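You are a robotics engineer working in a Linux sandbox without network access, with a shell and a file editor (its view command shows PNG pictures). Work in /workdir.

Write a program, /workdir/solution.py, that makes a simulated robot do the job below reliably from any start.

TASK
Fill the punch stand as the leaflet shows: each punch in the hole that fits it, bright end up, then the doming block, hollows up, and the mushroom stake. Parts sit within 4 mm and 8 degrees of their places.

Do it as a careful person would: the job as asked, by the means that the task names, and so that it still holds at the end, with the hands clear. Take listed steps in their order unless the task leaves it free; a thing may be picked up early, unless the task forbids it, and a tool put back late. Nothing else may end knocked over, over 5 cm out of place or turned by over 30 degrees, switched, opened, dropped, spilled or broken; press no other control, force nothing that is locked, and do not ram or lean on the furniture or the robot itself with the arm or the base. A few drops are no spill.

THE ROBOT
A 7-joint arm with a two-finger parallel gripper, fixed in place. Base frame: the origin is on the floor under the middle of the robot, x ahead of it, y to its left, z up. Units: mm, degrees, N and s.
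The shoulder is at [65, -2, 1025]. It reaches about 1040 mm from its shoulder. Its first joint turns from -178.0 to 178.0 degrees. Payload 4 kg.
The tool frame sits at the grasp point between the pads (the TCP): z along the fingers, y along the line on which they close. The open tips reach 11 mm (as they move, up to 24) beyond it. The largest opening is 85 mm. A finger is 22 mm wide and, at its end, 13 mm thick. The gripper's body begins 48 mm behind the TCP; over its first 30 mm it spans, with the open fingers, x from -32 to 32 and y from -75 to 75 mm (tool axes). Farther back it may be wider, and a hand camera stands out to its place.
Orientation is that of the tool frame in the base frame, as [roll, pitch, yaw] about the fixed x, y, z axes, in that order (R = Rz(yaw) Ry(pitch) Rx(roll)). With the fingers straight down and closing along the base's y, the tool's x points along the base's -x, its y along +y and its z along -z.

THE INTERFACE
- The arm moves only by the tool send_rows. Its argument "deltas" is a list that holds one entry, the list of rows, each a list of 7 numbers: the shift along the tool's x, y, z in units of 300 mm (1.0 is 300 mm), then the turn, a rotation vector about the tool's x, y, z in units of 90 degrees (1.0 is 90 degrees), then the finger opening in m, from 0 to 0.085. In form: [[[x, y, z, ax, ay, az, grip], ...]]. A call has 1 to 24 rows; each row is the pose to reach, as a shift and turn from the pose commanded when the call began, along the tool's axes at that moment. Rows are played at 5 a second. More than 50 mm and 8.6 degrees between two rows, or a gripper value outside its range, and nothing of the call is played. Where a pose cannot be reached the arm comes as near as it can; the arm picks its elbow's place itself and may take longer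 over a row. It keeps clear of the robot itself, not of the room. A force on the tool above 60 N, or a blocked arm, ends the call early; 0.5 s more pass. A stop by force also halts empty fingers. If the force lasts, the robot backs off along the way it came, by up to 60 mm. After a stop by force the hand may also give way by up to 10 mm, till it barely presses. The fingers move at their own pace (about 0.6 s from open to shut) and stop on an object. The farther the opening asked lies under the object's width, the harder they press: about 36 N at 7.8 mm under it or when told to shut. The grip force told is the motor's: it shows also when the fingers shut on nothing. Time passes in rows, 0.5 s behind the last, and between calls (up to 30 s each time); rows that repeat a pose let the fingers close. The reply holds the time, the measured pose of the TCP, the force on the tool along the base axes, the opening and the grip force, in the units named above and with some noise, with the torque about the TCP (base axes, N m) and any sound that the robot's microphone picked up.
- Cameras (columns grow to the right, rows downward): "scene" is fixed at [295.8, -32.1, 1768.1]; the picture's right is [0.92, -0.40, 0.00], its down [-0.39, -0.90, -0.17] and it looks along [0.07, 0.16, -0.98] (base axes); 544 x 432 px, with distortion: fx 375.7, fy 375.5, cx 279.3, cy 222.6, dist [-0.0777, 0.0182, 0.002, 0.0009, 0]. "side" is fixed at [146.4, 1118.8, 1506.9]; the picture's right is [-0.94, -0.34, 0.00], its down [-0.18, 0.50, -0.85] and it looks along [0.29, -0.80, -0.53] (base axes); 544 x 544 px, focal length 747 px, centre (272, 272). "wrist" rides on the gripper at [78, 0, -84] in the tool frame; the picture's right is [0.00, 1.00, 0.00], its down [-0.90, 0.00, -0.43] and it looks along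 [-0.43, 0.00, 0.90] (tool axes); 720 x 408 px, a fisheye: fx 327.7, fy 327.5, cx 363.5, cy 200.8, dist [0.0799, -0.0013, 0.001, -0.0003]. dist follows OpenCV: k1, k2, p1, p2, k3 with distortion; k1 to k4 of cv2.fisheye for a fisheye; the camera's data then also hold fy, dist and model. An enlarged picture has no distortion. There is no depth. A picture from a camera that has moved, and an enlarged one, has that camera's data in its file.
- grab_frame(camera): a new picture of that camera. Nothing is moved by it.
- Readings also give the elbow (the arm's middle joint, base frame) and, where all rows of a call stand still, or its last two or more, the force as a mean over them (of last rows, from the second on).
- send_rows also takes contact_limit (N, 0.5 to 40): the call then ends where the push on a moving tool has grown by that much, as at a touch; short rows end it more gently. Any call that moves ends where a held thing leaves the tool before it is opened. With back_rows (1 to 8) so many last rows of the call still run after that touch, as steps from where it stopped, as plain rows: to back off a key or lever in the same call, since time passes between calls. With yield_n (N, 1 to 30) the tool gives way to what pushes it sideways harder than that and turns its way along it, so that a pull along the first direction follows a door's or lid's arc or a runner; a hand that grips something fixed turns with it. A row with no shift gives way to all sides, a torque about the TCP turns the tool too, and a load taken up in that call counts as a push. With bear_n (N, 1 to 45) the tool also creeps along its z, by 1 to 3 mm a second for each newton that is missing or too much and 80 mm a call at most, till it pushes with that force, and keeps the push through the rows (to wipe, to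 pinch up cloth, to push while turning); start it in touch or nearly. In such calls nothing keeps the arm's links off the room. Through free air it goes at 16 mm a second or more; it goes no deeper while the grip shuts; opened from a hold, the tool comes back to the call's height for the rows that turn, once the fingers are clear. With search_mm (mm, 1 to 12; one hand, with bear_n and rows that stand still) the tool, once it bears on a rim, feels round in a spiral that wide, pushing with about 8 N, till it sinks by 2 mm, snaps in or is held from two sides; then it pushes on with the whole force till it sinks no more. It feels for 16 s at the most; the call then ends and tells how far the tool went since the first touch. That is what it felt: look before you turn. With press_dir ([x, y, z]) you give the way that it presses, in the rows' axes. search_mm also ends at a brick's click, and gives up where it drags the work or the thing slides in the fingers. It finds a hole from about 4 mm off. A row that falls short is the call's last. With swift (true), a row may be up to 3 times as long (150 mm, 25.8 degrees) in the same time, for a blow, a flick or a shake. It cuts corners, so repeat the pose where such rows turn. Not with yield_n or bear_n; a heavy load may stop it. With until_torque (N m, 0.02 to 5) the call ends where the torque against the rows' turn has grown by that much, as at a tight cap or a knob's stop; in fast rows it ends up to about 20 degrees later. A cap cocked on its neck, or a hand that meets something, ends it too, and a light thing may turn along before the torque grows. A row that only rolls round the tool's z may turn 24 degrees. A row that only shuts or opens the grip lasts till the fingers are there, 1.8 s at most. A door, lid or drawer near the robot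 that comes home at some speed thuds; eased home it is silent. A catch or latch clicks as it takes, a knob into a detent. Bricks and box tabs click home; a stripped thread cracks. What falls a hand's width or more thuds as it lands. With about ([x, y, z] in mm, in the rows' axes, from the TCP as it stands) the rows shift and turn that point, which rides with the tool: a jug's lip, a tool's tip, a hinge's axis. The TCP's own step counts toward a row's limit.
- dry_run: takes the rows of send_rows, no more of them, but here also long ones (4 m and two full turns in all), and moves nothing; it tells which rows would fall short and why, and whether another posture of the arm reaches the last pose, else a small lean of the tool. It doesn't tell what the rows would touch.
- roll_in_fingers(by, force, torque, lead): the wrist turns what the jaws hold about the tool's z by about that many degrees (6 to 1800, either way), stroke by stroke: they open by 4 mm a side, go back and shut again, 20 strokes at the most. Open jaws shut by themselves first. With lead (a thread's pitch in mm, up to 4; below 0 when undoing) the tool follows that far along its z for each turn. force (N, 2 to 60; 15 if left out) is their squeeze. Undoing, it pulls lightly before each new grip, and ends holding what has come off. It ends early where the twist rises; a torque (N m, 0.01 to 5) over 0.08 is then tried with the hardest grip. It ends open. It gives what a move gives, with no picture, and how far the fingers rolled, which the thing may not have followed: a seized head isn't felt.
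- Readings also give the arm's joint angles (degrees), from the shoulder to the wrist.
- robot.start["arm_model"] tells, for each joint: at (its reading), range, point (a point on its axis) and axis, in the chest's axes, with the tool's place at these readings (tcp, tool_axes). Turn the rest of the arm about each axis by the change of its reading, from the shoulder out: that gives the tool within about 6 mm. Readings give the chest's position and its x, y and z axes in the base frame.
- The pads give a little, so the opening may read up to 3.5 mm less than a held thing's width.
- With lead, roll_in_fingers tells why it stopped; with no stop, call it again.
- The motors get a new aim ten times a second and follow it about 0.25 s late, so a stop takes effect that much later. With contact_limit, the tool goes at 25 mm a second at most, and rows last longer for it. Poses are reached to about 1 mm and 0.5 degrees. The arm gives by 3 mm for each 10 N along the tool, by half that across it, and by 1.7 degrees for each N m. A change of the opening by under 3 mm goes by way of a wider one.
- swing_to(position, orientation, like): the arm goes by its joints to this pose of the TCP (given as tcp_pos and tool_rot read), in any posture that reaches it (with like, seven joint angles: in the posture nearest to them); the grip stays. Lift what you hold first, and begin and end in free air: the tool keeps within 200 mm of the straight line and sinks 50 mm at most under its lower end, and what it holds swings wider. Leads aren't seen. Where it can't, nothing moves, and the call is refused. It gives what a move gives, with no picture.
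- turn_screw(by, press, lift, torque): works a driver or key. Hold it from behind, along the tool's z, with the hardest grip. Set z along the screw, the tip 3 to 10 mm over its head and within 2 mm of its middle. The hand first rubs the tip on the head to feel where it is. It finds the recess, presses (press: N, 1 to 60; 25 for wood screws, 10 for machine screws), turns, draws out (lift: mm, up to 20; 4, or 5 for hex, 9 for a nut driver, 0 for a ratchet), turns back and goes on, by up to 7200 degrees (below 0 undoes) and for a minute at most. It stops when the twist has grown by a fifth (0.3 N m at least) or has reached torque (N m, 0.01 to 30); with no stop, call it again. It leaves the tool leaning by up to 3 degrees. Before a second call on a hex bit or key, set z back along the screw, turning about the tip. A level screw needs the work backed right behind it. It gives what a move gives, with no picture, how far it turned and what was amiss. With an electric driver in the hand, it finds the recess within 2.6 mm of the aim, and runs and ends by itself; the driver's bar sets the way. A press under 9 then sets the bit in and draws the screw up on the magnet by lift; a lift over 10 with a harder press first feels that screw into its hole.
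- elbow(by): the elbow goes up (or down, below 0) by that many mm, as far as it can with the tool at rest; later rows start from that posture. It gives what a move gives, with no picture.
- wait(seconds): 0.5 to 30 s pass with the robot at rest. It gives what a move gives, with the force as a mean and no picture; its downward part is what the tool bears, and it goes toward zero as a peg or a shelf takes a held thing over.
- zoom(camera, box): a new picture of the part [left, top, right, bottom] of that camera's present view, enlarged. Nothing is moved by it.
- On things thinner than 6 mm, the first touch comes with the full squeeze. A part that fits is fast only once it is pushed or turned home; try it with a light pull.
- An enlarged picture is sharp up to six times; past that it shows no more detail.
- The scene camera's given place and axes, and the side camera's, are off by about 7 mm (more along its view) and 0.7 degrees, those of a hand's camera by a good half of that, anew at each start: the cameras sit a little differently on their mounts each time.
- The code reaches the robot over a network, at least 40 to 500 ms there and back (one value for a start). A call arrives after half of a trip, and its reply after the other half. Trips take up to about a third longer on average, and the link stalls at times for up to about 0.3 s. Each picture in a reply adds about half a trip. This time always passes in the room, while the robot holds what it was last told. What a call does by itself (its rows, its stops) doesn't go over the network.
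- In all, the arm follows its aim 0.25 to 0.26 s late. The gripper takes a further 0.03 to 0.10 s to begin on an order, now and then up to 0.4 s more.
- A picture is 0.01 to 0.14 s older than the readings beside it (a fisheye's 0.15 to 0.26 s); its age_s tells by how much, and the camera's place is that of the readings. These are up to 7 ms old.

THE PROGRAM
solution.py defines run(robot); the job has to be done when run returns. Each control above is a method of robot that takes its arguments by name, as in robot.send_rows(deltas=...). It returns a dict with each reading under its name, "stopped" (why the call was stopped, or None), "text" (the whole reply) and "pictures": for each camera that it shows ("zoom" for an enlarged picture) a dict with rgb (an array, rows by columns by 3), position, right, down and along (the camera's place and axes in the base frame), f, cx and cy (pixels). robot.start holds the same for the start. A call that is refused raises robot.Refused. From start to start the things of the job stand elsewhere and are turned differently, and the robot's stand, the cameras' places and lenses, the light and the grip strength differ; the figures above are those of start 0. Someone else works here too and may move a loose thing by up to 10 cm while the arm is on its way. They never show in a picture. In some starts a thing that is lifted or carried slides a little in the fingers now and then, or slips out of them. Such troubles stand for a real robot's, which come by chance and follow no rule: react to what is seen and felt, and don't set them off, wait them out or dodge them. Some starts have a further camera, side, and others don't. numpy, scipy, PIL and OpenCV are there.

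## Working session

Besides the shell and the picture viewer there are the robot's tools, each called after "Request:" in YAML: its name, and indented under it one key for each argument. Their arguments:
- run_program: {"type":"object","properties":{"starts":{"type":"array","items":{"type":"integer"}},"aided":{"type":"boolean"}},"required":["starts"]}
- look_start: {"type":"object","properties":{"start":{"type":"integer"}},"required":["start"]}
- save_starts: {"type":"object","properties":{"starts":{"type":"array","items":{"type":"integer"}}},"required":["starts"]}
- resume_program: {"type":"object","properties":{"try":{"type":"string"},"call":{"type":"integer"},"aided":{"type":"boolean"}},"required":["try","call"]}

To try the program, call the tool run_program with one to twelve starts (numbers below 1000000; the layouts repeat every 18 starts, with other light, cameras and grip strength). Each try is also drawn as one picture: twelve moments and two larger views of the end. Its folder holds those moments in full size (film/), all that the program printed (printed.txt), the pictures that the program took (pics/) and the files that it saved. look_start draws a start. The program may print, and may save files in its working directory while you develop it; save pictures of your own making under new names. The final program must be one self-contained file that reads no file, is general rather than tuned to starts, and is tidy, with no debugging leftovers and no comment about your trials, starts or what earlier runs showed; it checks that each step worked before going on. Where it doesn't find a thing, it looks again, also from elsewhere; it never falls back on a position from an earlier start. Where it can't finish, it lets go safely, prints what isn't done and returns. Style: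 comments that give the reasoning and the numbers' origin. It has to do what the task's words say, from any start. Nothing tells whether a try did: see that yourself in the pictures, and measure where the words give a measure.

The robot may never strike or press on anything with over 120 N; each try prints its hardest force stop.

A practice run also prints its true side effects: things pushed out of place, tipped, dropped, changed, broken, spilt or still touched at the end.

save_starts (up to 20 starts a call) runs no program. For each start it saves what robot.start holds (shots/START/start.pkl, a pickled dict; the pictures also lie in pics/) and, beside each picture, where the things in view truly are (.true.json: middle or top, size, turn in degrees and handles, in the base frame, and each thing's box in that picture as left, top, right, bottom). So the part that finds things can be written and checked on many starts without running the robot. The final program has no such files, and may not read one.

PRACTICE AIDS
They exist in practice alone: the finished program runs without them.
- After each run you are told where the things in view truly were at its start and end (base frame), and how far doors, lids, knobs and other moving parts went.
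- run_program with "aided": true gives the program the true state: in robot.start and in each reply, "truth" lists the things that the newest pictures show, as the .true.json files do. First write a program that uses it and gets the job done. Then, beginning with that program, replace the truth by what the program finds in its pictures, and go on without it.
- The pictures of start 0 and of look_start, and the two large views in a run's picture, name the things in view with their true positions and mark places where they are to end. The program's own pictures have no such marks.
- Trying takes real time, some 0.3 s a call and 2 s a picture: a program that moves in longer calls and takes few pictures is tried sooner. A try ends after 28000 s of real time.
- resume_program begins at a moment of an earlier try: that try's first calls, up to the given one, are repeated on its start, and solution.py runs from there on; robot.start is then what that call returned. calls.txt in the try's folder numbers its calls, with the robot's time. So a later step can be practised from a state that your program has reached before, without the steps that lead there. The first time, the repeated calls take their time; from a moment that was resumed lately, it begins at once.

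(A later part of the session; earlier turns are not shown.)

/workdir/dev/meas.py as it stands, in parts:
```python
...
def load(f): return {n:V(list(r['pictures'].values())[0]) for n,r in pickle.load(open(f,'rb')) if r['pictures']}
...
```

View /workdir/v/a.png

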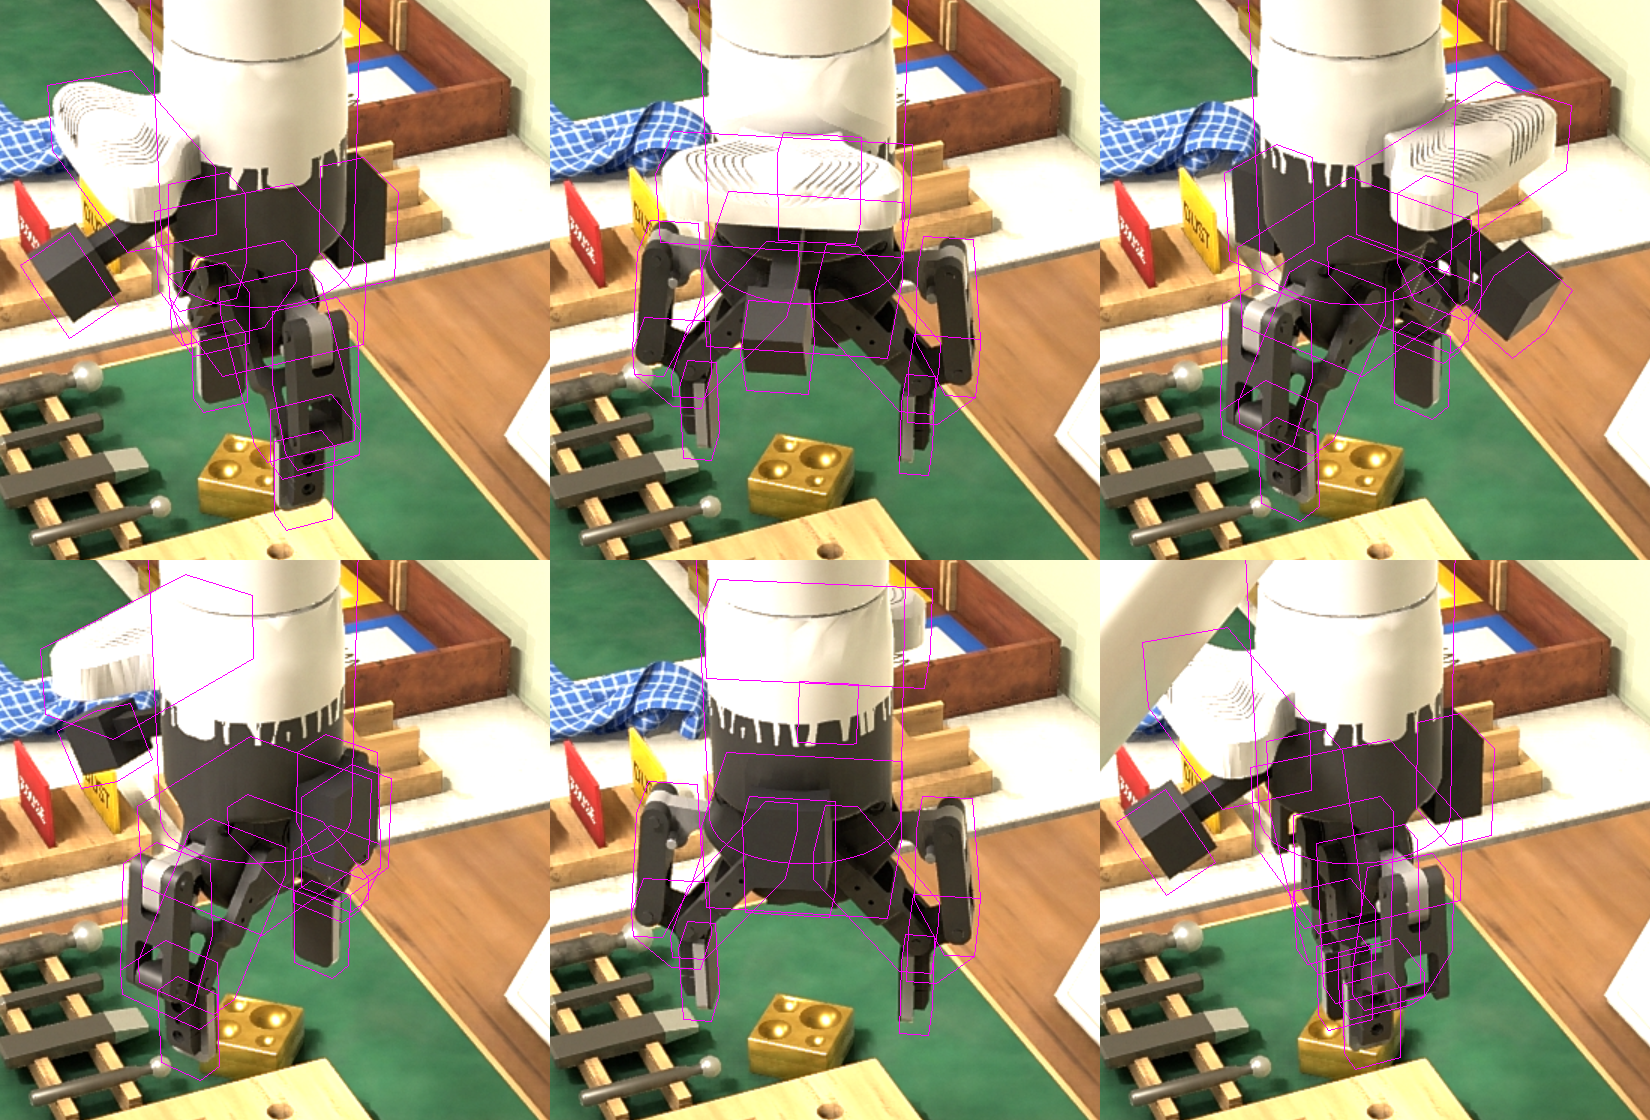

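```bash
cd /workdir; mkdir -p src; cat > src/a_geometry.py <<'EOF'
"""Fill the punch stand as its leaflet shows.

The scene camera gives a first idea of where the work board lies.  All else is
seen with the wrist camera, whose mounting error is first fitted on the stand.
Each part is then found, gripped, measured in the fingers, lowered into its
hole by touch and looked at again.  Punches lie flat but must end upright, so
they are gripped on a slant; where the arm cannot reach both ends of that move,
the punch is first laid back on its rack the other way round.

Units are mm, degrees and N.  A pose is a 4 x 4 matrix.  Sizes of the stand, the
parts and the hand were measured in enlarged camera pictures.
"""
from collections import namedtuple

import cv2
import numpy as np
from numpy.linalg import inv, norm
from scipy.ndimage import gaussian_filter1d
from scipy.optimize import least_squares
from scipy.spatial.transform import Rotation


class Setback(Exception):
    """A step did not work out; the part in question is taken up afresh."""


# ---------------------------------------------------------------- geometry

def shift(x=0.0, y=0.0, z=0.0):
    pose = np.eye(4)
    pose[:3, 3] = x, y, z
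    return pose


def turn(x=0.0, y=0.0, z=0.0):
    """The turn by this rotation vector."""
    pose = np.eye(4)
    pose[:3, :3] = Rotation.from_rotvec([x, y, z], degrees=True).as_matrix()
    return pose


def carry(pose, points):
    """Points given in the pose's frame, in the frame that the pose is given in."""
    return points @ pose[:3, :3].T + pose[:3, 3]


def difference(start, end):
    """Shift and rotation vector from one pose to another, in the first one's axes."""
    step = inv(start) @ end
    return step[:3, 3], Rotation.from_matrix(step[:3, :3]).as_rotvec(degrees=True)


def heading(vector):
    return np.degrees(np.arctan2(vector[1], vector[0]))


def ring(radius, z, count=32):
    angle = np.arange(count) * 2 * np.pi / count
    return np.c_[radius * np.cos(angle), radius * np.sin(angle), np.full(count, z)]


def oblong(x0, x1, y0, y1, z):
    return np.array([[x0, y0, z], [x1, y0, z], [x1, y1, z], [x0, y1, z]], float)


def centred(length, width, z):
    return oblong(-length / 2, length / 2, -width / 2, width / 2, z)


def dome(radius, height, z, lowest=0):
    """Rings on an ellipsoid about z, from the latitude `lowest` up to its pole."""
    return np.vstack([ring(radius * np.cos(a), z + height * np.sin(a))
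                      for a in np.radians(np.arange(lowest, 90, 10))])


def skin(bottom, top, step):
    """Points about `step` apart on the surface of the solid between two oblongs."""
    sides = (bottom[1] - bottom[0], bottom[3] - bottom[0], top[0] - bottom[0])
    a, b, c = np.meshgrid(*[np.linspace(0, 1, int(np.ceil(norm(s) / step)) + 1) for s in sides])
    outside = (a % 1 == 0) | (b % 1 == 0) | (c % 1 == 0)
    a, b, c = (v[outside][:, None] for v in (a, b, c))
    low, high = (q[0] + a * (q[1] - q[0]) + b * (q[3] - q[0]) for q in (bottom, top))
    return low + c * (high - low)


# ---------------------------------------------------------------- the hand

FULL_OPENING = 85.0
PAD_HALF_WIDTH = 11.0
# The wrist camera in the tool frame; its axes are right, down and along.
CAMERA = shift(77.0, 0.0, -84.2) @ turn(y=-25.45) @ turn(z=90)


def fingertip(opening):
    """How far the tips reach past the TCP: 11 open, 24 shut, on links 57.5 long."""
    return np.sqrt(57.5 ** 2 - (opening / 2 - 5.7) ** 2) - 33


def finger_solids(opening):
    """Pad, knuckle and the two links of both fingers, each as two oblongs."""
    y, z = opening / 2, fingertip(opening)
    one = [(oblong(-11, 11, y, y + 13, z - 38), oblong(-11, 11, y, y + 13, z)),
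           (oblong(-14, 14, y + 3, y + 32, z - 46), oblong(-14, 14, y + 3, y + 16, z - 31)),
           (oblong(-20, 20, 6, 20, -78), oblong(-20, 20, y, y + 14, z - 40)),
           (oblong(-14, 14, 48, 72, -94), oblong(-14, 14, y + 16, y + 32, z - 46))]
    return [(a * [1, side, 1], b * [1, side, 1]) for a, b in one for side in (1, -1)]


def hand_points(opening):
    """Surface points of the hand; dense on the pads, which work in narrow places."""
    fingers = [skin(a, b, 3 if i < 2 else 7) for i, (a, b) in enumerate(finger_solids(opening))]
    palm = skin(centred(64, 76, -95), centred(60, 60, -58), 12)
    socket = skin(oblong(-56, -36, -17, 17, -120), oblong(-56, -36, -17, 17, -77), 9)
    camera = carry(CAMERA, skin(centred(24, 24, -26), centred(24, 24, 0), 8))
    module = skin(oblong(36, 72, -46, 46, -160), oblong(36, 72, -46, 46, -132), 14)
    wrist = [ring(42, z, 16) for z in range(-260, -89, 17)]
    return np.vstack(fingers + [palm, socket, camera, module] + wrist)


EOF
cat > src/b_parts.py <<'EOF'
# ---------------------------------------------------------------- the things

# The stand's frame: middle of its top, x toward the row of round holes, z up.
STAND_SIZE = (180.0, 240.0, 45.0)
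BOARD_SIZE = (370.0, 740.0, 15.0)
BOARD_TOP = 745.0       # first guess of its height; the wrist camera measures it
CHAMFER = 4.6           # a hole's rim is this much wider than the part that fits it
RAILS = (20.0, 57.0)    # a racked punch rests on rails this far from its butt
RACK_HEIGHT = 14.0      # of a notch over the board; the rails stand 3 higher

Grasp = namedtuple('Grasp', 'pose width cost family')


class Part:
    """A loose part.  Its frame: middle of the end that goes down, z up once seated.

    solids   convex point sets that make up its shape
    marks    lines on its surface, as (points, outward normal), that tell its ends apart
    hole     place and rim size in the stand's top; depth is how far it goes in
    twins    turns about z that leave it looking the same
    lying    turns that set it down in each of the ways it can come to rest
    """
    colour = 'steel'
    is_round = False
    marks = ()

    def __init__(self, name, hole, depth):
        self.name, self.hole, self.depth = name, hole, depth
        self.length = max(s[:, 2].max() for s in self.solids)
        self.boxes = [(s.min(0), s.max(0)) for s in self.solids]
        self.points = np.vstack([skin(oblong(a[0], b[0], a[1], b[1], a[2]),
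                                      oblong(a[0], b[0], a[1], b[1], b[2]), 6) for a, b in self.boxes])
        self.pose = None    # where it was last seen
        self.home = None    # where it was first seen, if that was in its rack or holder

    def middle(self, pose):
        return carry(pose, np.array([0, 0, self.length / 2]))

    def seats(self, stand):
        return [stand @ shift(*self.hole[:2], -self.depth) @ twin for twin in self.twins]


def slanted(angle, flipped):
    """The tool closing along y, its fingers `angle` off -z; flipped puts the camera on the far side."""
    return turn(y=180 - angle) @ turn(z=0 if flipped else 180)


class Punch(Part):
    def list_grasps(self, widths):
        """Grips across the shank, with the hand leaning toward the bright end.

        `foot` is how near the fingers come to the butt, `past` how far their tips
        pass the axis.  Both should be large, but the rails and the board limit them.
        """
        grasps = []
        for roll, width in widths.items():
            for angle in (28, 33, 40, 47, 54, 59, 64, 90):
                sin, cos = np.sin(np.radians(angle)), np.cos(np.radians(angle))
                for flipped in (False, True):
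                    for foot in (24, 27, 30, 33):
                        for past in (9, 6, 2.5) if angle == 90 else (10, 8, 6):
                            tip = shift(past - PAD_HALF_WIDTH * cos, 0, foot + PAD_HALF_WIDTH * sin)
                            pose = turn(z=roll) @ tip @ slanted(angle, flipped) @ shift(z=-fingertip(width))
                            # Unflipped, the camera looks along the punch into the hole.
                            cost = (33 - foot) / 12 + (10 - past) / 5 + 0.8 * flipped
                            grasps.append(Grasp(pose, width, cost, (roll, angle, flipped)))
        return grasps


class DomingPunch(Punch):
    is_round = True
    twins = [turn(z=a) for a in range(0, 360, 20)]
    lying = [turn(y=90)]

    def __init__(self, name, length, shank, ball, hole_y, depth):
        r, neck, centre = shank / 2, 0.31 * shank, length - ball / 2
        self.solids = [np.vstack([ring(r - 1.6, 0), ring(r, 1.6), ring(r, 60.5), ring(neck, 66)]),
                       np.vstack([ring(neck, 66), ring(neck, centre)]),
                       dome(ball / 2, ball / 2, centre, -85)]
        self.shank = (shank, shank)
        self.grasps = self.list_grasps({0: shank, 180: shank})
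        super().__init__(name, (47.2, hole_y, shank + CHAMFER), depth)


class FlatPunch(Punch):
    twins = [turn(), turn(z=180)]

    def __init__(self, name, length, shank, edge, hole_y, depth):
        thick, wide = self.shank = shank
        shoulder = length - 22      # the bright, ground end is 22 long
        self.solids = [np.vstack([centred(thick - 3, wide - 3, 0), centred(thick, wide, 1.5),
                                  centred(thick, wide, shoulder), centred(*edge, length)])]
        corners = centred(thick, wide, shoulder)
        self.marks = [(np.linspace(corners[i], corners[(i + 1) % 4], 10)[1:-1], np.array(normal))
                      for i, normal in enumerate(([0, -1, 0], [1, 0, 0], [0, 1, 0], [-1, 0, 0]))]
        self.lying = [turn(y=90), turn(y=90) @ turn(z=90)]
        self.grasps = self.list_grasps({0: wide, 180: wide, 90: thick, 270: thick})
        super().__init__(name, (0.0, hole_y, thick + CHAMFER, wide + CHAMFER), depth)


class Block(Part):
    colour = 'brass'
    twins = [turn()]    # the leaflet has the largest hollow at the front left
    lying = [turn(), turn(y=180)] + [turn(y=90) @ turn(z=a) for a in range(0, 360, 90)]

    def __init__(self, name, depth):
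        self.solids = [np.vstack([centred(49.5, 49.5, 0), centred(49.5, 49.5, 25.5)])]
        hollows = ((-9, 9, 12.6), (12.3, -12.3, 10), (-14.3, -14.3, 8), (14.2, 14.2, 6.1))
        self.marks = [(ring(r, 26, int(3 * r)) + [x, y, 0], np.array([0, 0, 1])) for x, y, r in hollows]
        self.grasps = [Grasp(shift(z=13) @ turn(z=roll) @ slanted(angle, flipped) @ shift(z=past - fingertip(50)),
                             50, (angle > 0) + (6 - past) / 6, (roll, angle, flipped))
                       for roll in range(0, 360, 90) for angle in range(0, 181, 45)
                       for flipped in (False, True) for past in (6, 2, -2, -5)]
        super().__init__(name, (-50.0, 52.2, 55.2, 55.2), depth)


class Stake(Part):
    twins = [turn(z=a) for a in range(0, 360, 90)]
    # On its side it rests on the rim of its head and the end of its tang.
    lying = [turn()] + [turn(y=79) @ turn(z=a) for a in (0, 30, 60)]

    def __init__(self, name, depth):
        self.solids = [np.vstack([centred(13, 13, 0), centred(16, 16, 1.5), centred(16, 16, 26)]),
                       np.vstack([ring(13, 26), ring(13, 31), ring(9, 36)]),
                       np.vstack([ring(9, 36), ring(9, 63)]),
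                       np.vstack([ring(9, 63), ring(21, 68), dome(21, 7.5, 77)])]
        self.grasps = [Grasp(turn(z=roll) @ shift(z=72) @ slanted(angle, flipped) @ shift(z=10 - fingertip(42)),
                             42, (angle > 0) + abs((roll + 45) % 90 - 45) / 45, (roll, angle, flipped))
                       for roll in range(0, 360, 15) for angle in (0, 30, 45, 80) for flipped in (False, True)]
        super().__init__(name, (-50.0, -55.8, 20.6, 20.6), depth)


def parts_in_order():
    """The parts in the leaflet's order."""
    return [DomingPunch('tiny doming punch', 85, 10, 13, 85.45, 30),
            DomingPunch('small doming punch', 88, 13, 17, 32.1, 30),
            DomingPunch('medium doming punch', 92, 16, 21, -25.2, 30),
            DomingPunch('big doming punch', 98, 20, 26, -85.5, 30),
            FlatPunch('narrow liner', 85, (9, 9), (0.6, 8.1), 90.45, 30),
            FlatPunch('wide liner', 90, (13, 13), (0.6, 11.7), 39.9, 30),
            FlatPunch('slim planisher', 85, (7, 16), (2.4, 16), -14.7, 30),
            FlatPunch('broad planisher', 90, (9, 22), (3.5, 22), -75.7, 30),
            Block('doming block', 10),
            Stake('mushroom stake', 26)]


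class Obstacles:
    """Boxes, each given as (pose, low corner, high corner)."""

    def __init__(self, boxes):
        self.frames = np.array([inv(pose @ shift(*np.add(a, b) / 2)) for pose, a, b in boxes])
        self.halves = np.array([np.subtract(b, a) / 2 for _, a, b in boxes])

    def distance(self, points, far=40.0):
        """The least distance of the points from any box, up to `far`; below 0 inside one."""
        middle = (points.min(0) + points.max(0)) / 2
        offset = np.abs(self.frames[:, :3, :3] @ middle + self.frames[:, :3, 3]) - self.halves
        spread = np.abs(self.frames[:, :3, :3]) @ (points.max(0) - middle)
        least = far
        for i in np.flatnonzero((offset - spread).max(1) < far):
            out = np.abs(carry(self.frames[i], points)) - self.halves[i]
            worst = np.maximum(np.maximum(out[:, 0], out[:, 1]), out[:, 2])
            near = worst < least
            if near.any():
                least = min(least, (norm(np.maximum(out[near], 0), axis=1) + np.minimum(worst[near], 0)).min())
        return least


EOF
cat > src/c_arm.py <<'EOF'
# ---------------------------------------------------------------- the arm

def pose_of(reading):
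    pose = shift(*reading['tcp_pos'])
    pose[:3, :3] = Rotation.from_euler('xyz', reading['tool_rot'], degrees=True).as_matrix()
    return pose


class Kinematics:
    """The arm model from robot.start; every method takes many postures at once."""
    LEVER = 300.0   # mm that count like one radian: the length from the wrist to the TCP

    def __init__(self, start):
        model = start['arm_model']
        chest = np.array(start['chest axes'], float)
        self.at = np.array(model['at'], float)
        self.low, self.high = np.array(model['range'], float).T
        self.axes = np.array(model['axis'], float) @ chest
        self.axes /= norm(self.axes, axis=1)[:, None]
        self.points = np.array(model['point'], float) @ chest + start['chest position']
        self.tool = pose_of(start)
        self.shoulder = self.points[1]
        self.cross = np.array([np.cross(np.eye(3), axis) for axis in self.axes])
        # Starting points for the solver: elbow up, the wrist any way.
        self.seeds = np.random.default_rng(0).uniform([-50, 10, -80, 30, -170, -100, -170],
                                                      [50, 70, 80, 130, 170, 100, 170], (40, 7))

    def forward(self, postures):
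        """Tool poses, and each joint's place and axis."""
        angles = np.radians(postures - self.at)[:, :, None, None]
        turns = np.eye(3) + np.sin(angles) * self.cross + (1 - np.cos(angles)) * (self.cross @ self.cross)
        rotation, offset = np.tile(np.eye(3), (len(postures), 1, 1)), np.zeros((len(postures), 3))
        places, axes = [], []
        for i, point in enumerate(self.points):
            places.append(rotation @ point + offset)
            axes.append(rotation @ self.axes[i])
            rotation = rotation @ turns[:, i]
            offset = places[-1] - rotation @ point
        poses = np.tile(np.eye(4), (len(postures), 1, 1))
        poses[:, :3, :3], poses[:, :3, 3] = rotation, offset
        return poses @ self.tool, np.stack(places, 1), np.stack(axes, 1)

    def pose(self, posture):
        return self.forward(posture[None])[0][0]

    def solve(self, postures, goals, place_only=False, rounds=25):
        """Damped least squares toward the goal poses: the postures, and how far each still is off."""
        postures = np.array(postures, float)
        size = 3 if place_only else 6
        for _ in range(rounds):
            poses, places, axes = self.forward(postures)
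            twist = Rotation.from_matrix(goals[..., :3, :3] @ poses[:, :3, :3].transpose(0, 2, 1)).as_rotvec()
            error = np.c_[goals[..., :3, 3] - poses[:, :3, 3], self.LEVER * twist][:, :size]
            if np.abs(error).max() < 0.05:
                break
            jacobian = np.concatenate([np.cross(axes, poses[:, None, :3, 3] - places), self.LEVER * axes], 2)
            jacobian = jacobian[:, :, :size]
            square = jacobian.transpose(0, 2, 1) @ jacobian + 15.0 ** 2 * np.eye(size)
            step = np.degrees(jacobian @ np.linalg.solve(square, error[:, :, None]))[:, :, 0]
            postures += step / np.maximum(1, np.abs(step).max(1, keepdims=True) / 30)
            if place_only:
                postures = np.clip(postures, self.low + 4, self.high - 4)
        return postures, norm(error, axis=1)

    def strain(self, postures):
        """A cost for being near a joint's limit, a straight elbow or wrist, or an odd posture."""
        margin = np.minimum(postures - self.low, self.high - postures)
        elbow = self.forward(postures)[1][:, 3] - self.shoulder
        cost = (np.maximum(0, 1 - margin / 20) ** 2).sum(1) * 4 + (postures[:, 2] / 90) ** 2
        cost += 3 * np.maximum(0, 1 - np.abs(postures[:, 5]) / 20) ** 2
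        cost += 3 * np.maximum(0, 1 - postures[:, 3] / 35) ** 2
        # The elbow stays high, and ahead of the camera mast on the robot's stand.
        allowed = (margin.min(1) > 4) & (postures[:, 3] > 12) & (elbow[:, 2] > 60) & (elbow[:, 0] > -30)
        return np.where(allowed, cost, np.inf)

    def within_reach(self, pose):
        """Quick test on the wrist, 309 behind the TCP: the elbow's range sets these distances."""
        return 240 < norm(carry(pose, np.array([0, 0, -309.0])) - self.shoulder) < 740

    def postures(self, poses, near=None):
        """Postures at poses[0] from which straight moves through the others are possible.

        Gives the postures at the first and at the last pose, and their strains.
        """
        if not all(self.within_reach(pose) for pose in poses):
            return np.empty((0, 7)), np.empty((0, 7)), np.empty(0)
        seeds = self.seeds + [heading(carry(poses[0], np.array([0, 0, -309.0])) - self.shoulder), 0, 0, 0, 0, 0, 0]
        first, off = self.solve(seeds if near is None else np.vstack([seeds, near]), poses[0])
        first = (first + 180) % 360 - 180
        strain = np.where(off < 1, self.strain(first), np.inf)
        last = first
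        for pose in poses[1:]:
            before = last
            last, off = self.solve(before, pose, rounds=10)
            smooth = (off < 1) & (np.abs(last - before).max(1) < 30)
            strain = np.maximum(strain, np.where(smooth, self.strain(last), np.inf))
        good = np.isfinite(strain)
        return first[good], last[good], strain[good]


EOF
cat > dev/k1.py <<'EOF'
import pickle,time
for f in 'a_geometry b_parts c_arm'.split(): exec(open(f'src/{f}.py').read())
np.set_printoptions(precision=2,suppress=True,linewidth=150)
st=pickle.load(open('shots/11/start.pkl','rb')); K=Kinematics(st)
for n,r in pickle.load(open('runs/004_start11/log.pkl','rb'))[::3]:
    a=r['at']; print(n,*difference(pose_of(a),K.pose(np.array(a['joint angles']))))
p=r['pictures']['zoom']
print(CAMERA); print(len(hand_points(30)))
t=time.time(); f,l,s=K.postures([shift(477,252,800)@turn(y=180),shift(477,252,880)@turn(y=180)]); print(time.time()-t,len(f)); print(np.c_[f,s][np.argsort(s)][:5])
print(slanted(60,False))
EOF
python3 dev/k1.py
```

```text
S0 [0.05 0.1  0.18] [ 0.01 -0.03  0.01]
S3 [0.38 0.77 0.62] [-0.05  0.07  0.06]
S6 [-0.59  0.26  0.27] [ 0.04 -0.06  0.05]
La1 [0.17 0.39 0.38] [-0.05  0.01 -0.08]
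Lb1 [0.12 0.1  0.14] [0.03 0.03 0.07]
Ra0 [-0.08  0.22  0.32] [-0.03  0.04 -0.09]
Ra3 [-0.11  0.45  0.12] [ 0.03 -0.09 -0.05]
Rb2 [0.17 0.32 0.26] [-0.1   0.06 -0.08]
M1 [0.2  1.24 0.16] [-0.07 -0.06 -0.09]
B1 [0.38 0.77 0.2 ] [-0.12 -0.01 -0.1 ]
F1 [0.66 0.1  0.63] [ 0.08  0.08 -0.03]
F4 [0.66 0.1  0.63] [ 0.08  0.08 -0.03]
[[  0.    -0.9   -0.43  77.  ]
 [  1.     0.     0.     0.  ]
 [  0.    -0.43   0.9  -84.2 ]
 [  0.     0.     0.     1.  ]]
2406
0.009397029876708984 33
[[  19.74   42.71  -17.79   96.28   17.44   43.74  134.21    0.05]
 [  16.99   43.54  -22.3    96.16   21.84   44.65  130.53    0.08]
 [  38.1    41.13   11.14   97.11  -10.78   42.8   158.29    0.12]
 [  12.46   45.36  -30.16   96.02 -150.6   -46.72  -55.79    0.15]
 [  10.19   46.51  -34.17   95.93 -146.79  -48.08  -58.86    0.19]]
[[ 0.5   0.    0.87  0.  ]
 [ 0.   -1.    0.    0.  ]
 [ 0.87  0.   -0.5   0.  ]
 [ 0.    0.    0.    1.  ]]
```

```bash
cd /workdir; cat > src/d_plan.py <<'EOF'
# ---------------------------------------------------------------- planning

GAP = 12.0          # the fingers open this much wider than what they take or leave
STAND_OFF = 60.0    # length of the straight approach and retreat along the fingers
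HOVER = 14.0        # a carried part stops this far over the rim or rest it goes to

# One carry: the grasp, the pose the part is taken to, how far short of it the
# fingers must let go, and the postures before the approach and over the goal.
Leg = namedtuple('Leg', 'grasp goal short before over')


class Planner:
    """What is known of the bench, and the moves that are free of it."""

    def __init__(self, arm, parts):
        self.arm, self.parts = arm, parts
        self.board = self.stand = None
        self.hands = {}

    def hand(self, opening):
        opening = round(min(opening, FULL_OPENING))
        if opening not in self.hands:
            self.hands[opening] = hand_points(opening)
        return self.hands[opening]

    def fixtures(self):
        """Table, board, stand, racks and the stake's holder."""
        length, width, height = np.array(BOARD_SIZE) / [2, 2, 1]
        boxes = [(self.board, (-length - 15, -900, -200), (500, 900, -height)),
                 (self.board, (-length, -width, -height), (length, width, 0))]
        if self.stand is not None:
            length, width, height = np.array(STAND_SIZE) / [2, 2, 1]
            boxes.append((self.stand, (-length, -width, -height), (length, width, 0)))
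        for part in self.parts:
            if part.home is not None:
                below = shift(*part.home[:2, 3], self.board[2, 3])
                if isinstance(part, Punch):
                    below = below @ turn(z=heading(part.home[:3, 2]))
                    boxes += [(below, (s - 4, -30, 0), (s + 4, 30, RACK_HEIGHT + 3)) for s in RAILS]
                else:
                    boxes.append((below @ turn(z=heading(part.home[:3, 0])), (-24, -24, 0), (24, 24, 24)))
        return boxes

    def obstacles(self, but=None):
        length, width, _ = np.array(BOARD_SIZE) / 2
        # The leaflet leans back by 33 degrees from the board's far edge, with a wall behind it.
        boxes = self.fixtures() + [(self.board @ shift(length + 8, 0, -15) @ turn(y=33), (0, -400, 0), (200, 400, 330)),
                                   (self.board, (length + 220, -900, 0), (900, 900, 1200))]
        # Past the board's ends there may be other things, up to 60 over it.
        free = max([width + 100] + [abs(carry(inv(self.board), p.pose[:3, 3])[1]) + 90
                                    for p in self.parts if p.pose is not None])
        boxes += [(self.board, (-400, y, 0), (500, y + 500, 60)) for y in (free, -free - 500)]
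        for part in self.parts:
            if part is not but and part.pose is not None:
                boxes += [(part.pose, a, b) for a, b in part.boxes]
        return Obstacles(boxes)

    def clearance(self, obstacles, opening, poses):
        return min(obstacles.distance(carry(pose, self.hand(opening)), 10) for pose in poses)

    def is_free(self, path, points, obstacles, margin):
        """Whether the hand's points and the arm's links stay clear along straight moves of the joints."""
        steps = [np.linspace(a, b, int(np.abs(b - a).max() / 2.5) + 2)[1:] for a, b in zip(path, path[1:])]
        poses, places, _ = self.arm.forward(np.vstack(steps))
        elbows, wrists = places[:, 3], places[:, 5]
        links = np.vstack([elbows, (elbows + wrists) / 2, wrists])
        # The links are 50 in radius; the hand also keeps off the arm's own column.
        hands = np.vstack([poses[:, :3, 3], places[:, 6]])
        if obstacles.distance(links, 70) < 70 or norm(hands[:, :2] - self.arm.points[0, :2], axis=1).min() < 140:
            return False
        return all(obstacles.distance(carry(pose, points), margin) >= margin for pose in poses)

    def route(self, start, end, points, obstacles, loaded):
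        """Postures that lead from one posture to another, or None.

        The joints turn evenly while the TCP is held to a level line, as low as
        is free: that keeps a load over the board and close to it.
        """
        ends = self.arm.forward(np.array([start, end]))[0]
        margin = min(10, min(obstacles.distance(carry(pose, points)) for pose in ends) - 1)
        span = np.abs(end - start).max()
        if not loaded or span < 8:
            path = np.linspace(start, end, int(span / 60) + 2)
            if self.is_free(path, points, obstacles, margin + 10 * (span > 30 and margin == 10)):
                return path[1:]
        count = int(max(span / (30 if loaded else 45), norm(ends[1, :3, 3] - ends[0, :3, 3]) / 150)) + 2
        for rise in (0, 30, 60, 100, 150, 220, 300):
            line = np.linspace(ends[0], ends[1], count)
            line[:, 2, 3] = ends[:, 2, 3].max() + rise
            bends = self.arm.solve(np.linspace(start, end, count), line, place_only=True)[0]
            path = [start]
            for posture in [*bends, end]:
                if np.abs(posture - path[-1]).max() > 1:
                    path.append(posture)
            if len(path) == 1 or self.is_free(path, points, obstacles, margin):
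                return path[1:-1] + [end]
        return None

    def grips(self, part, source, obstacles):
        """The best free grasp of each family on the part lying at `source`, with its cost."""
        best = {}
        for grasp in sorted(part.grasps, key=lambda g: g.cost):
            pick = source @ grasp.pose
            known = best.get(grasp.family, (np.inf,))[0]
            if pick[2, 2] > -0.4 or grasp.cost >= known or not self.arm.within_reach(pick):
                continue
            room = self.clearance(obstacles, grasp.width + GAP, [pick])
            if room >= 1:
                room = min(room, self.clearance(obstacles, grasp.width, [pick]),
                           self.clearance(obstacles, grasp.width + GAP, [pick @ shift(z=-d) for d in (12, 25, 45)]))
            cost = grasp.cost + max(0, 3 - room)
            if room >= 1 and cost < known:
                best[grasp.family] = cost, grasp
        return best.values()

    def shortfall(self, part, hold, opening, goal, seated, obstacles):
        """How far above `goal` the part must be let go for the hand to stay free, or None.

        With half of its depth in the hole a part is guided, and slides the rest of the way.
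        """
        for short in np.arange(0, part.depth / 2 + 1 if seated else 1, 2.0):
            place = shift(z=short) @ goal @ hold
            if self.clearance(obstacles, opening, [place]) >= (2.5 if seated else 1.5):
                way = [shift(z=20) @ place, shift(z=40) @ place, place @ shift(z=-20), place @ shift(z=-STAND_OFF)]
                return short if self.clearance(obstacles, opening, way) >= 1.5 else None
        return None

    def lift(self, part, pose):
        """How far straight up frees the part from a hole, holder or notch at this pose."""
        return HOVER + (part.depth if pose[2, 2] > 0.9 else 15)

    def leg(self, part, source, goals, seated, now):
        """The best carry from `source` to one of the goals, or None."""
        obstacles = self.obstacles(but=part)
        options = []
        for cost, grasp in self.grips(part, source, obstacles):
            for goal in goals:
                place = goal @ grasp.pose
                if place[2, 2] < -0.4 and self.arm.within_reach(place):
                    swivel = norm(difference(source, goal)[1])
                    options.append((cost + swivel / 150, grasp, goal))
        best, picks = (np.inf, None), {}
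        for cost, grasp, goal in sorted(options, key=lambda option: option[0]):
            if cost >= best[0]:
                break
            if grasp.family not in picks:
                pick = source @ grasp.pose
                way = [pick @ shift(z=-STAND_OFF), pick, shift(z=self.lift(part, source)) @ pick]
                picks[grasp.family] = self.arm.postures(way, now)
            before, lifted, pick_strain = picks[grasp.family]
            if not len(before):
                continue
            short = self.shortfall(part, grasp.pose, grasp.width + GAP, goal, seated, obstacles)
            if short is None:
                continue
            place = shift(z=short) @ goal @ grasp.pose
            way = [shift(z=self.lift(part, goal)) @ goal @ grasp.pose, place, place @ shift(z=-STAND_OFF)]
            over, _, place_strain = self.arm.postures(way, lifted[np.argsort(pick_strain)[:12]])
            if not len(over):
                continue
            travel = np.abs(lifted[:, None] - over).max(2) / 150 + np.abs(before - now).max(1)[:, None] / 600
            total = cost + short / 10 + pick_strain[:, None] + place_strain + travel
            i, j = np.unravel_index(total.argmin(), total.shape)
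            if total[i, j] < best[0]:
                points = np.vstack([self.hand(grasp.width), carry(inv(grasp.pose), part.points)])
                if self.route(lifted[i], over[j], points, obstacles, True) is not None:
                    best = total[i, j], Leg(grasp, goal, short, before[i], over[j])
        return best

    def rests(self, part):
        """Places to put the part down for a new grip."""
        if isinstance(part, Punch):
            # Its own notch, or one that a punch at least as wide has left; either way round.
            for other in sorted((p for p in self.parts if isinstance(p, Punch) and p.home is not None
                                 and p.shank[1] >= part.shank[1]), key=lambda p: p is not part):
                if other is part or other.pose is None or norm(other.middle(other.pose) - other.middle(other.home)) > 60:
                    between = carry(other.home, np.array([0, 0, np.mean(RAILS)]))
                    for way in (0, 180):
                        for lying, height in zip(part.lying, part.shank):
                            yield (shift(*between[:2], self.board[2, 3] + RACK_HEIGHT + height / 2)
                                   @ turn(z=heading(other.home[:3, 2]) + way) @ lying @ shift(z=-np.mean(RAILS)))
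        else:
            # The two roomiest spots on the mat, set down in each way and direction.
            obstacles = self.obstacles(but=part)
            spots = [self.board @ shift(x, y) for x in range(-120, 121, 40) for y in range(-300, 301, 40)]
            spots.sort(key=lambda spot: norm(spot[:2, 3] - self.arm.shoulder[:2]) / 20
                       - obstacles.distance(carry(spot, ring(1, 80, 3)), 200)
                       - 3 * min(70, Obstacles(self.fixtures()[2:]).distance(carry(spot, ring(1, 15, 3)), 70)))
            for lying in part.lying if isinstance(part, Block) else part.lying[1:]:
                for way in range(0, 360, 90):
                    rest = spots[0] @ turn(z=way) @ lying @ shift(z=-part.length / 2)
                    yield shift(z=self.board[2, 3] - carry(rest, np.vstack(part.solids))[:, 2].min()) @ rest

    def plan(self, part, now):
        """The next carry for this part, and whether it ends in the stand."""
        seats = part.seats(self.stand)
        cost, leg = self.leg(part, part.pose, seats, True, now)
        if leg is not None:
            return leg, True
        for rest in self.rests(part):
            if self.leg(part, rest, seats, True, now)[1] is not None:
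                twins = [turn(z=a) for a in (0, -20, 20)] if part.is_round else part.twins
                cost, leg = self.leg(part, part.pose, [rest @ twin for twin in twins], False, now)
                if leg is not None:
                    return leg, False
        raise Setback('the arm cannot take it from where it lies')


EOF
cat > dev/truth.py <<'EOF'
import json
def truth_of(i):
    d={}
    for c in ['scene','side','wrist']:
        for t in json.load(open(f'/workdir/shots/{i}/pics/000_{c}.true.json'))['things']: d[t['name']]=t
    return d
def true_pose(part,t):
    c=np.array(t['centre'])
    if isinstance(part,Punch):
        if t['tilt']>45:
            if abs(c[2]-759-part.shank[0]/2)<1.1: c[2]=759+part.shank[0]/2
            return shift(*c)@turn(z=t['yaw']+90)@turn(y=90)@shift(z=-part.length/2)
    return shift(*c)@turn(z=t['yaw']+90)@shift(z=-part.length/2)
def true_stand(d):
    yaw=d['tiny doming punch']['yaw']+90
    return shift(*d['mushroom stake']['centre'][:2],790)@turn(z=yaw)@shift(-120,230)
EOF
cat > dev/k2.py <<'EOF'
import pickle,time,sys
for f in 'a_geometry b_parts c_arm d_plan'.split(): exec(open(f'src/{f}.py').read())
exec(open('dev/truth.py').read())
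np.set_printoptions(precision=0,suppress=True,linewidth=170)
for i in map(int,sys.argv[1:]):
    st=pickle.load(open(f'shots/{i}/start.pkl','rb')); K=Kinematics(st); d=truth_of(i)
    parts=parts_in_order(); P=Planner(K,parts); P.stand=true_stand(d); P.board=P.stand@shift(25,0,-45)
    for p in parts:
        p.pose=true_pose(p,d[p.name]); p.home=None if isinstance(p,Block) else p.pose
    now=np.array(st['joint angles']); print('== start',i,P.stand[:2,3])
    for p in parts:
        for k in range(3):
            t=time.time()
            try: leg,seated=P.plan(p,now)
            except Setback as e: print('  ',p.name,'FAIL'); p.pose=p.seats(P.stand)[0]; break
            T=leg.goal@leg.grasp.pose
            print('  ',p.name[:6],'seat' if seated else 'REST',leg.grasp.family,round(leg.grasp.cost,1),'sh',leg.short,'az',round(heading(P.stand[:3,:3].T@T[:3,2])),leg.before,leg.over,round(time.time()-t,1))
            p.pose=leg.goal; now=leg.over
            if seated: break
EOF
python3 dev/k2.py 0 8 3 4 13 14
```

```text
== start 0 [477. 102.]
   tiny d seat (0, 64, False) 1.1 sh 10.0 az -60 [ 19.  57. -18.  62.   2.  85. -33.] [  62.   60.   12.   85.   48.   76. -142.] 1.8
   small  seat (0, 64, False) 0.8 sh 10.0 az 120 [-37.  26.  13. 130. 101. -25. 121.] [-26.  72. -34.  64. -19.  89. 129.] 1.5
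   medium seat (0, 64, False) 0.5 sh 6.0 az 60 [ 36.  70.  -7.  30. -10. 101. -39.] [-43.  52. -19. 122.  98. -50. -11.] 0.6
   big do seat (0, 64, False) 0.5 sh 6.0 az 100 [-22.  22.  11. 140.  77. -18. 132.] [-29.  62.  -3.  76. -43.  92. 147.] 0.5
   narrow seat (0, 33, False) 1.3 sh 6.0 az 0 [ 83.  51.   4. 118.  92.  53.  13.] [  24.   27.  -21.  131.   97.   30. -131.] 0.9
   wide l REST (0, 54, False) 0.5 sh 0.0 az 0 [-0. 58. 16. 66. -6. 93. 15.] [ 68.  45.   5. 102.  62.  33.  61.] 5.7
   wide l seat (0, 28, True) 1.6 sh 10.0 az 0 [ 81.  57.  -3. 109. -90. -64.  16.] [   7.   26.  -27.  131.  -89.  -25. -115.] 0.7
   slim p REST (0, 59, False) 1.6 sh 0.0 az 0 [-9. 55. 16. 68. -2. 87. 23.] [ 56.  45. -10.  99.  62.  39.  67.] 4.3
   slim p seat (0, 28, True) 2.4 sh 10.0 az 0 [ 81.  57.  -3. 109. -90. -64.  16.] [  -5.   24.  -30.  136.  -78.  -21. -118.] 0.7
   broad planisher FAIL
   doming seat (0, 0, False) 0.0 sh 4.0 az 0 [ 36.  72.  17.  20. -16.  88. -23.] [ 32.  30.  14. 113. -11.  38. -12.] 0.6
   mushro seat (0, 0, False) 0.0 sh 0.0 az 0 [-10.  40.   7.  77.  -5.  63.  17.] [ 12.  20.   6. 115.  -3.  45.  -4.] 0.9
== start 8 [627. 102.]
   tiny doming punch FAIL
   small  seat (0, 54, False) 0.8 sh 10.0 az 100 [-32.  36.   6. 119.  78. -24. 133.] [-18.  71. -20.  48. -32.  84. 117.] 3.2
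   medium REST (0, 90, False) 0.7 sh 0.0 az 90 [ 34.  65. -18.  36.  16.  80. -44.] [ 32.  57.   4.  63. 154. -53. -15.] 4.2
   medium seat (0, 47, False) 1.6 sh 10.0 az 60 [ 51.  45.   2. 110. 129.  26.  -3.] [-17.  48.  -3.  93. 114. -48. -54.] 2.1
   big do seat (0, 54, False) 0.5 sh 6.0 az 80 [-22.  33.   2. 127.  48. -19. 153.] [-31.  63. -15.  66. -41.  72. 122.] 2.2
   narrow seat (0, 33, False) 1.3 sh 6.0 az 0 [ 62.  53.   2. 108. 106.  48.  21.] [ 17.  36. -15. 108.  77.  23. -96.] 0.9
   wide l seat (0, 64, False) 0.9 sh 6.0 az 0 [ -4.  72.  14.  26.  -9. 109.  10.] [  -2.   60.  -42.  132.  148.   84. -150.] 0.4
   slim planisher FAIL
   broad planisher FAIL
   doming REST (270, 45, False) 1.7 sh 0.0 az 0 [  29.   55.  -15.   86.  100.   29. -113.] [  35.   54.   -6.   92.  100.   30. -128.] 1.0
   doming seat (0, 0, False) 0.0 sh 4.0 az 0 [27. 70. -2. 24.  2. 85. 63.] [ 25.  44.  15.  84. -13.  54.  -7.] 0.3
   mushro seat (180, 0, True) 0.0 sh 0.0 az 180 [-9. 66.  8. 23. -7. 91. 12.] [10. 37.  8. 85. -5. 59. -1.] 1.9
== start 3 [477.  52.]
   tiny d seat (0, 54, False) 1.1 sh 10.0 az -60 [ 14.  64. -18.  52.   1.  98. -27.] [  56.   50.   12.   97.   48.   63. -140.] 2.3
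   small  seat (0, 59, False) 0.8 sh 10.0 az 120 [-55.  30.   2. 127.  99. -27. 132.] [-27.  68. -27.  63. -19.  92. 133.] 3.3
   medium seat (0, 64, False) 0.8 sh 10.0 az 60 [ 34.  63.   1.  45. -15.  94. -32.] [-54.  55. -26. 117. 112. -47. -20.] 1.7
   big do seat (0, 64, False) 0.5 sh 6.0 az 100 [-31.  24.  11. 135.  93. -21. 124.] [-42.  67. -20.  68. -28.  91. 137.] 1.0
   narrow seat (0, 33, True) 2.1 sh 6.0 az 0 [ 79.  50.  -0. 127. -81. -57.   3.] [   5.   28.  -34.  136.  -73.  -34. -133.] 0.7
   wide l REST (0, 59, False) 0.5 sh 0.0 az 0 [-5. 54. 16. 70. -4. 86. 19.] [-56.  35.  -4. 125. -89.  22. -43.] 3.3
   wide l seat (0, 28, False) 0.8 sh 0.0 az 0 [ -83.   56.   -0.  137. -104.   64.   14.] [ -1.  22. -26. 135. -84. -19.  68.] 0.7
   slim planisher FAIL
   broad planisher FAIL
   doming seat (0, 0, True) 0.0 sh 4.0 az 0 [ 65.  34.  23. 105. -18.  44.  44.] [  4.  29. -16. 116.  13.  37. 152.] 0.3
   mushro seat (90, 0, False) 0.0 sh 0.0 az 90 [-16.  42.   4.  73.  -3.  65. 111.] [ -4.  20.  -5. 115.   2.  45.  89.] 1.1
== start 4 [377. 302.]
   tiny d seat (0, 64, False) 1.1 sh 10.0 az -40 [ 44.  62.  -7.  48. -13.  88. -46.] [  81.   64.   10.   73.   47.   83. -138.] 1.5
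   small  REST (0, 90, False) 0.7 sh 0.0 az 90 [ -47.   30.  -56.  131. -139.  -39.  -39.] [-29.  29.  -3. 130. -30.  34.  53.] 3.5
   small  seat (0, 47, False) 1.6 sh 10.0 az 0 [-12.  55.   1.  82.  -6.  90.  24.] [ 79.  37.  12. 125. -90. -36.  26.] 1.2
   medium doming punch FAIL
   big do REST (0, 90, False) 1.5 sh 0.0 az 0 [-22.  24. -46. 129.  30.  37. 135.] [ 25.  23.  16. 131. -14.  27.   2.] 1.2
   big do seat (0, 54, True) 1.6 sh 10.0 az 100 [-15.  54. -39.  89.  19.  82. 150.] [-18.  46. -16. 113. 127. -54. 149.] 1.0
   narrow seat (0, 59, False) 1.1 sh 10.0 az 0 [93. 54. 23. 74. 15. 50. 91.] [ 87.  47.   3. 117. -95. -57.  19.] 0.9
   wide l seat (0, 54, False) 0.5 sh 6.0 az 0 [ 17.  48.   7.  89. -12.  80.  -5.] [ 89.  41.  11. 127. -92. -46.  16.] 0.7
   slim p seat (0, 64, False) 1.3 sh 6.0 az 0 [ 14.  38.  16. 103. -10.  66.   8.] [ 85.  49.  -1. 136. -84. -65.  -6.] 0.9
   broad planisher FAIL
   doming REST (270, 45, True) 1.7 sh 0.0 az 0 [ 40.  52.   2.  90. -96.  25. -59.] [  80.   56.   11.   86. -121.  -41. -122.] 1.1
   doming seat (180, 0, True) 0.0 sh 4.0 az 180 [52. 57. -3. 54.  3. 69. 35.] [ 65.  34.  18. 105. -15.  43. -39.] 0.3
   mushro seat (270, 0, False) 0.0 sh 0.0 az -90 [   8.   28.   -1.  100.    1.   52. -100.] [  40.   20.   -3.  115.    1.   45. -134.] 0.6
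== start 13 [427. 202.]
   tiny d seat (0, 64, False) 1.1 sh 10.0 az -40 [ 30.  59. -17.  58.  -2.  84. -41.] [  75.   57.   11.   92.   54.   70. -146.] 2.4
   small  REST (0, 90, False) 0.7 sh 0.0 az 90 [ -16.   25.    7.  120.   -5.   36. -154.] [ -24.   36.   17.  113.  146.  -50. -116.] 2.7
   small  seat (0, 54, False) 1.6 sh 10.0 az 100 [  -5.   62.   39.   70.  155.  -99. -129.] [-12.  49. -12. 103. 127. -58. -36.] 1.4
   medium doming punch FAIL
   big do REST (0, 90, False) 1.5 sh 0.0 az 0 [ 25.  25.  40. 124. 155. -39.  32.] [-24.  29. -26. 123.  23.  33. -18.] 1.5
   big do seat (0, 54, True) 1.6 sh 10.0 az 80 [  19.   57.   44.   81.  -24.   91. -152.] [-28.  44.  -8. 117. -63.  55. -25.] 1.0
   narrow seat (0, 33, False) 1.3 sh 6.0 az 0 [88. 55. -1. 99. 76. 60. 30.] [  61.   28.    4.  124.   72.   27. -124.] 1.2
   wide l seat (0, 40, True) 1.3 sh 6.0 az 0 [  15.   67.   31.   63.  160. -107.   15.] [ 38.  31. -26. 135. 100.  47.  29.] 0.9
   slim p REST (0, 59, False) 1.6 sh 0.0 az 0 [ 1. 47. 17. 86. -5. 78. 16.] [ 64.  52. -15.  82.  56.  52.  70.] 3.5
   slim p seat (0, 33, False) 1.3 sh 6.0 az 0 [87. 58. -2. 89. 73. 63. 37.] [   1.   40.  -63.  137.   97.   60. -136.] 0.8
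   broad planisher FAIL
   doming seat (0, 0, False) 0.0 sh 4.0 az 0 [ 59.  74.  21.  18. -20.  89.  42.] [ 51.  31.  17. 112. -13.  39. -26.] 0.6
   mushro seat (90, 0, True) 0.0 sh 0.0 az 90 [ -6.  33.  -4.  91.   3.  56. -89.] [  21.   18.   -4.  118.    2.   44. -117.] 1.1
== start 14 [ 551. -195.]
   tiny doming punch FAIL
   small  seat (0, 64, False) 0.8 sh 10.0 az -20 [-39.  29.  38. 132. -93.  28. -68.] [ 14.  52.   8. 111. -84. -54.  19.] 1.0
   medium REST (0, 90, False) 0.7 sh 0.0 az 90 [  -1.   70.  -28.   27. -154.  -86.  124.] [ -1.  56.   3.  63. -23.  49. 151.] 3.4
   medium seat (0, 47, False) 1.6 sh 10.0 az 80 [ 28.  48.  11. 101.  95.  25.  16.] [-52.  46.  -1.  97. 118. -55. -47.] 2.0
   big do seat (0, 64, False) 0.5 sh 6.0 az 100 [-78.  29. -37. 133. 106.  16.  81.] [-57.  65.   7.  70. 121. -92. -38.] 0.9
   narrow seat (0, 47, False) 0.8 sh 10.0 az 0 [ 49.  58.  45.  91.   8.  25. 102.] [ 11.  39.   7. 119. -74. -32.  29.] 0.9
   wide l seat (0, 59, False) 0.5 sh 6.0 az 0 [-37.  61.  15.  54. -11.  97.   5.] [  2.  45.  -5. 131. -54. -59.   7.] 0.7
   slim p REST (0, 59, False) 1.6 sh 0.0 az 0 [-45.  61.  15.  54.  -7.  97.  13.] [ 10.  58. -14.  68.  52.  52.  86.] 3.8
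   slim p seat (0, 33, False) 1.3 sh 6.0 az 0 [44. 62. 23. 84. 61. 42. 51.] [-24.  31. -16. 122. -89. -25.  62.] 1.1
   broad planisher FAIL
   doming seat (180, 0, True) 0.0 sh 4.0 az 180 [-33.  57.  -3.  55.   2.  69. -18.] [-16.  40.  -3.  91.   3.  49. -33.] 0.3
   mushro seat (180, 0, True) 0.0 sh 0.0 az 180 [-49.  47.  -4.  63.   3.  70.   0.] [-29.  30.  -5.  97.   3.  53. -22.] 0.6
```

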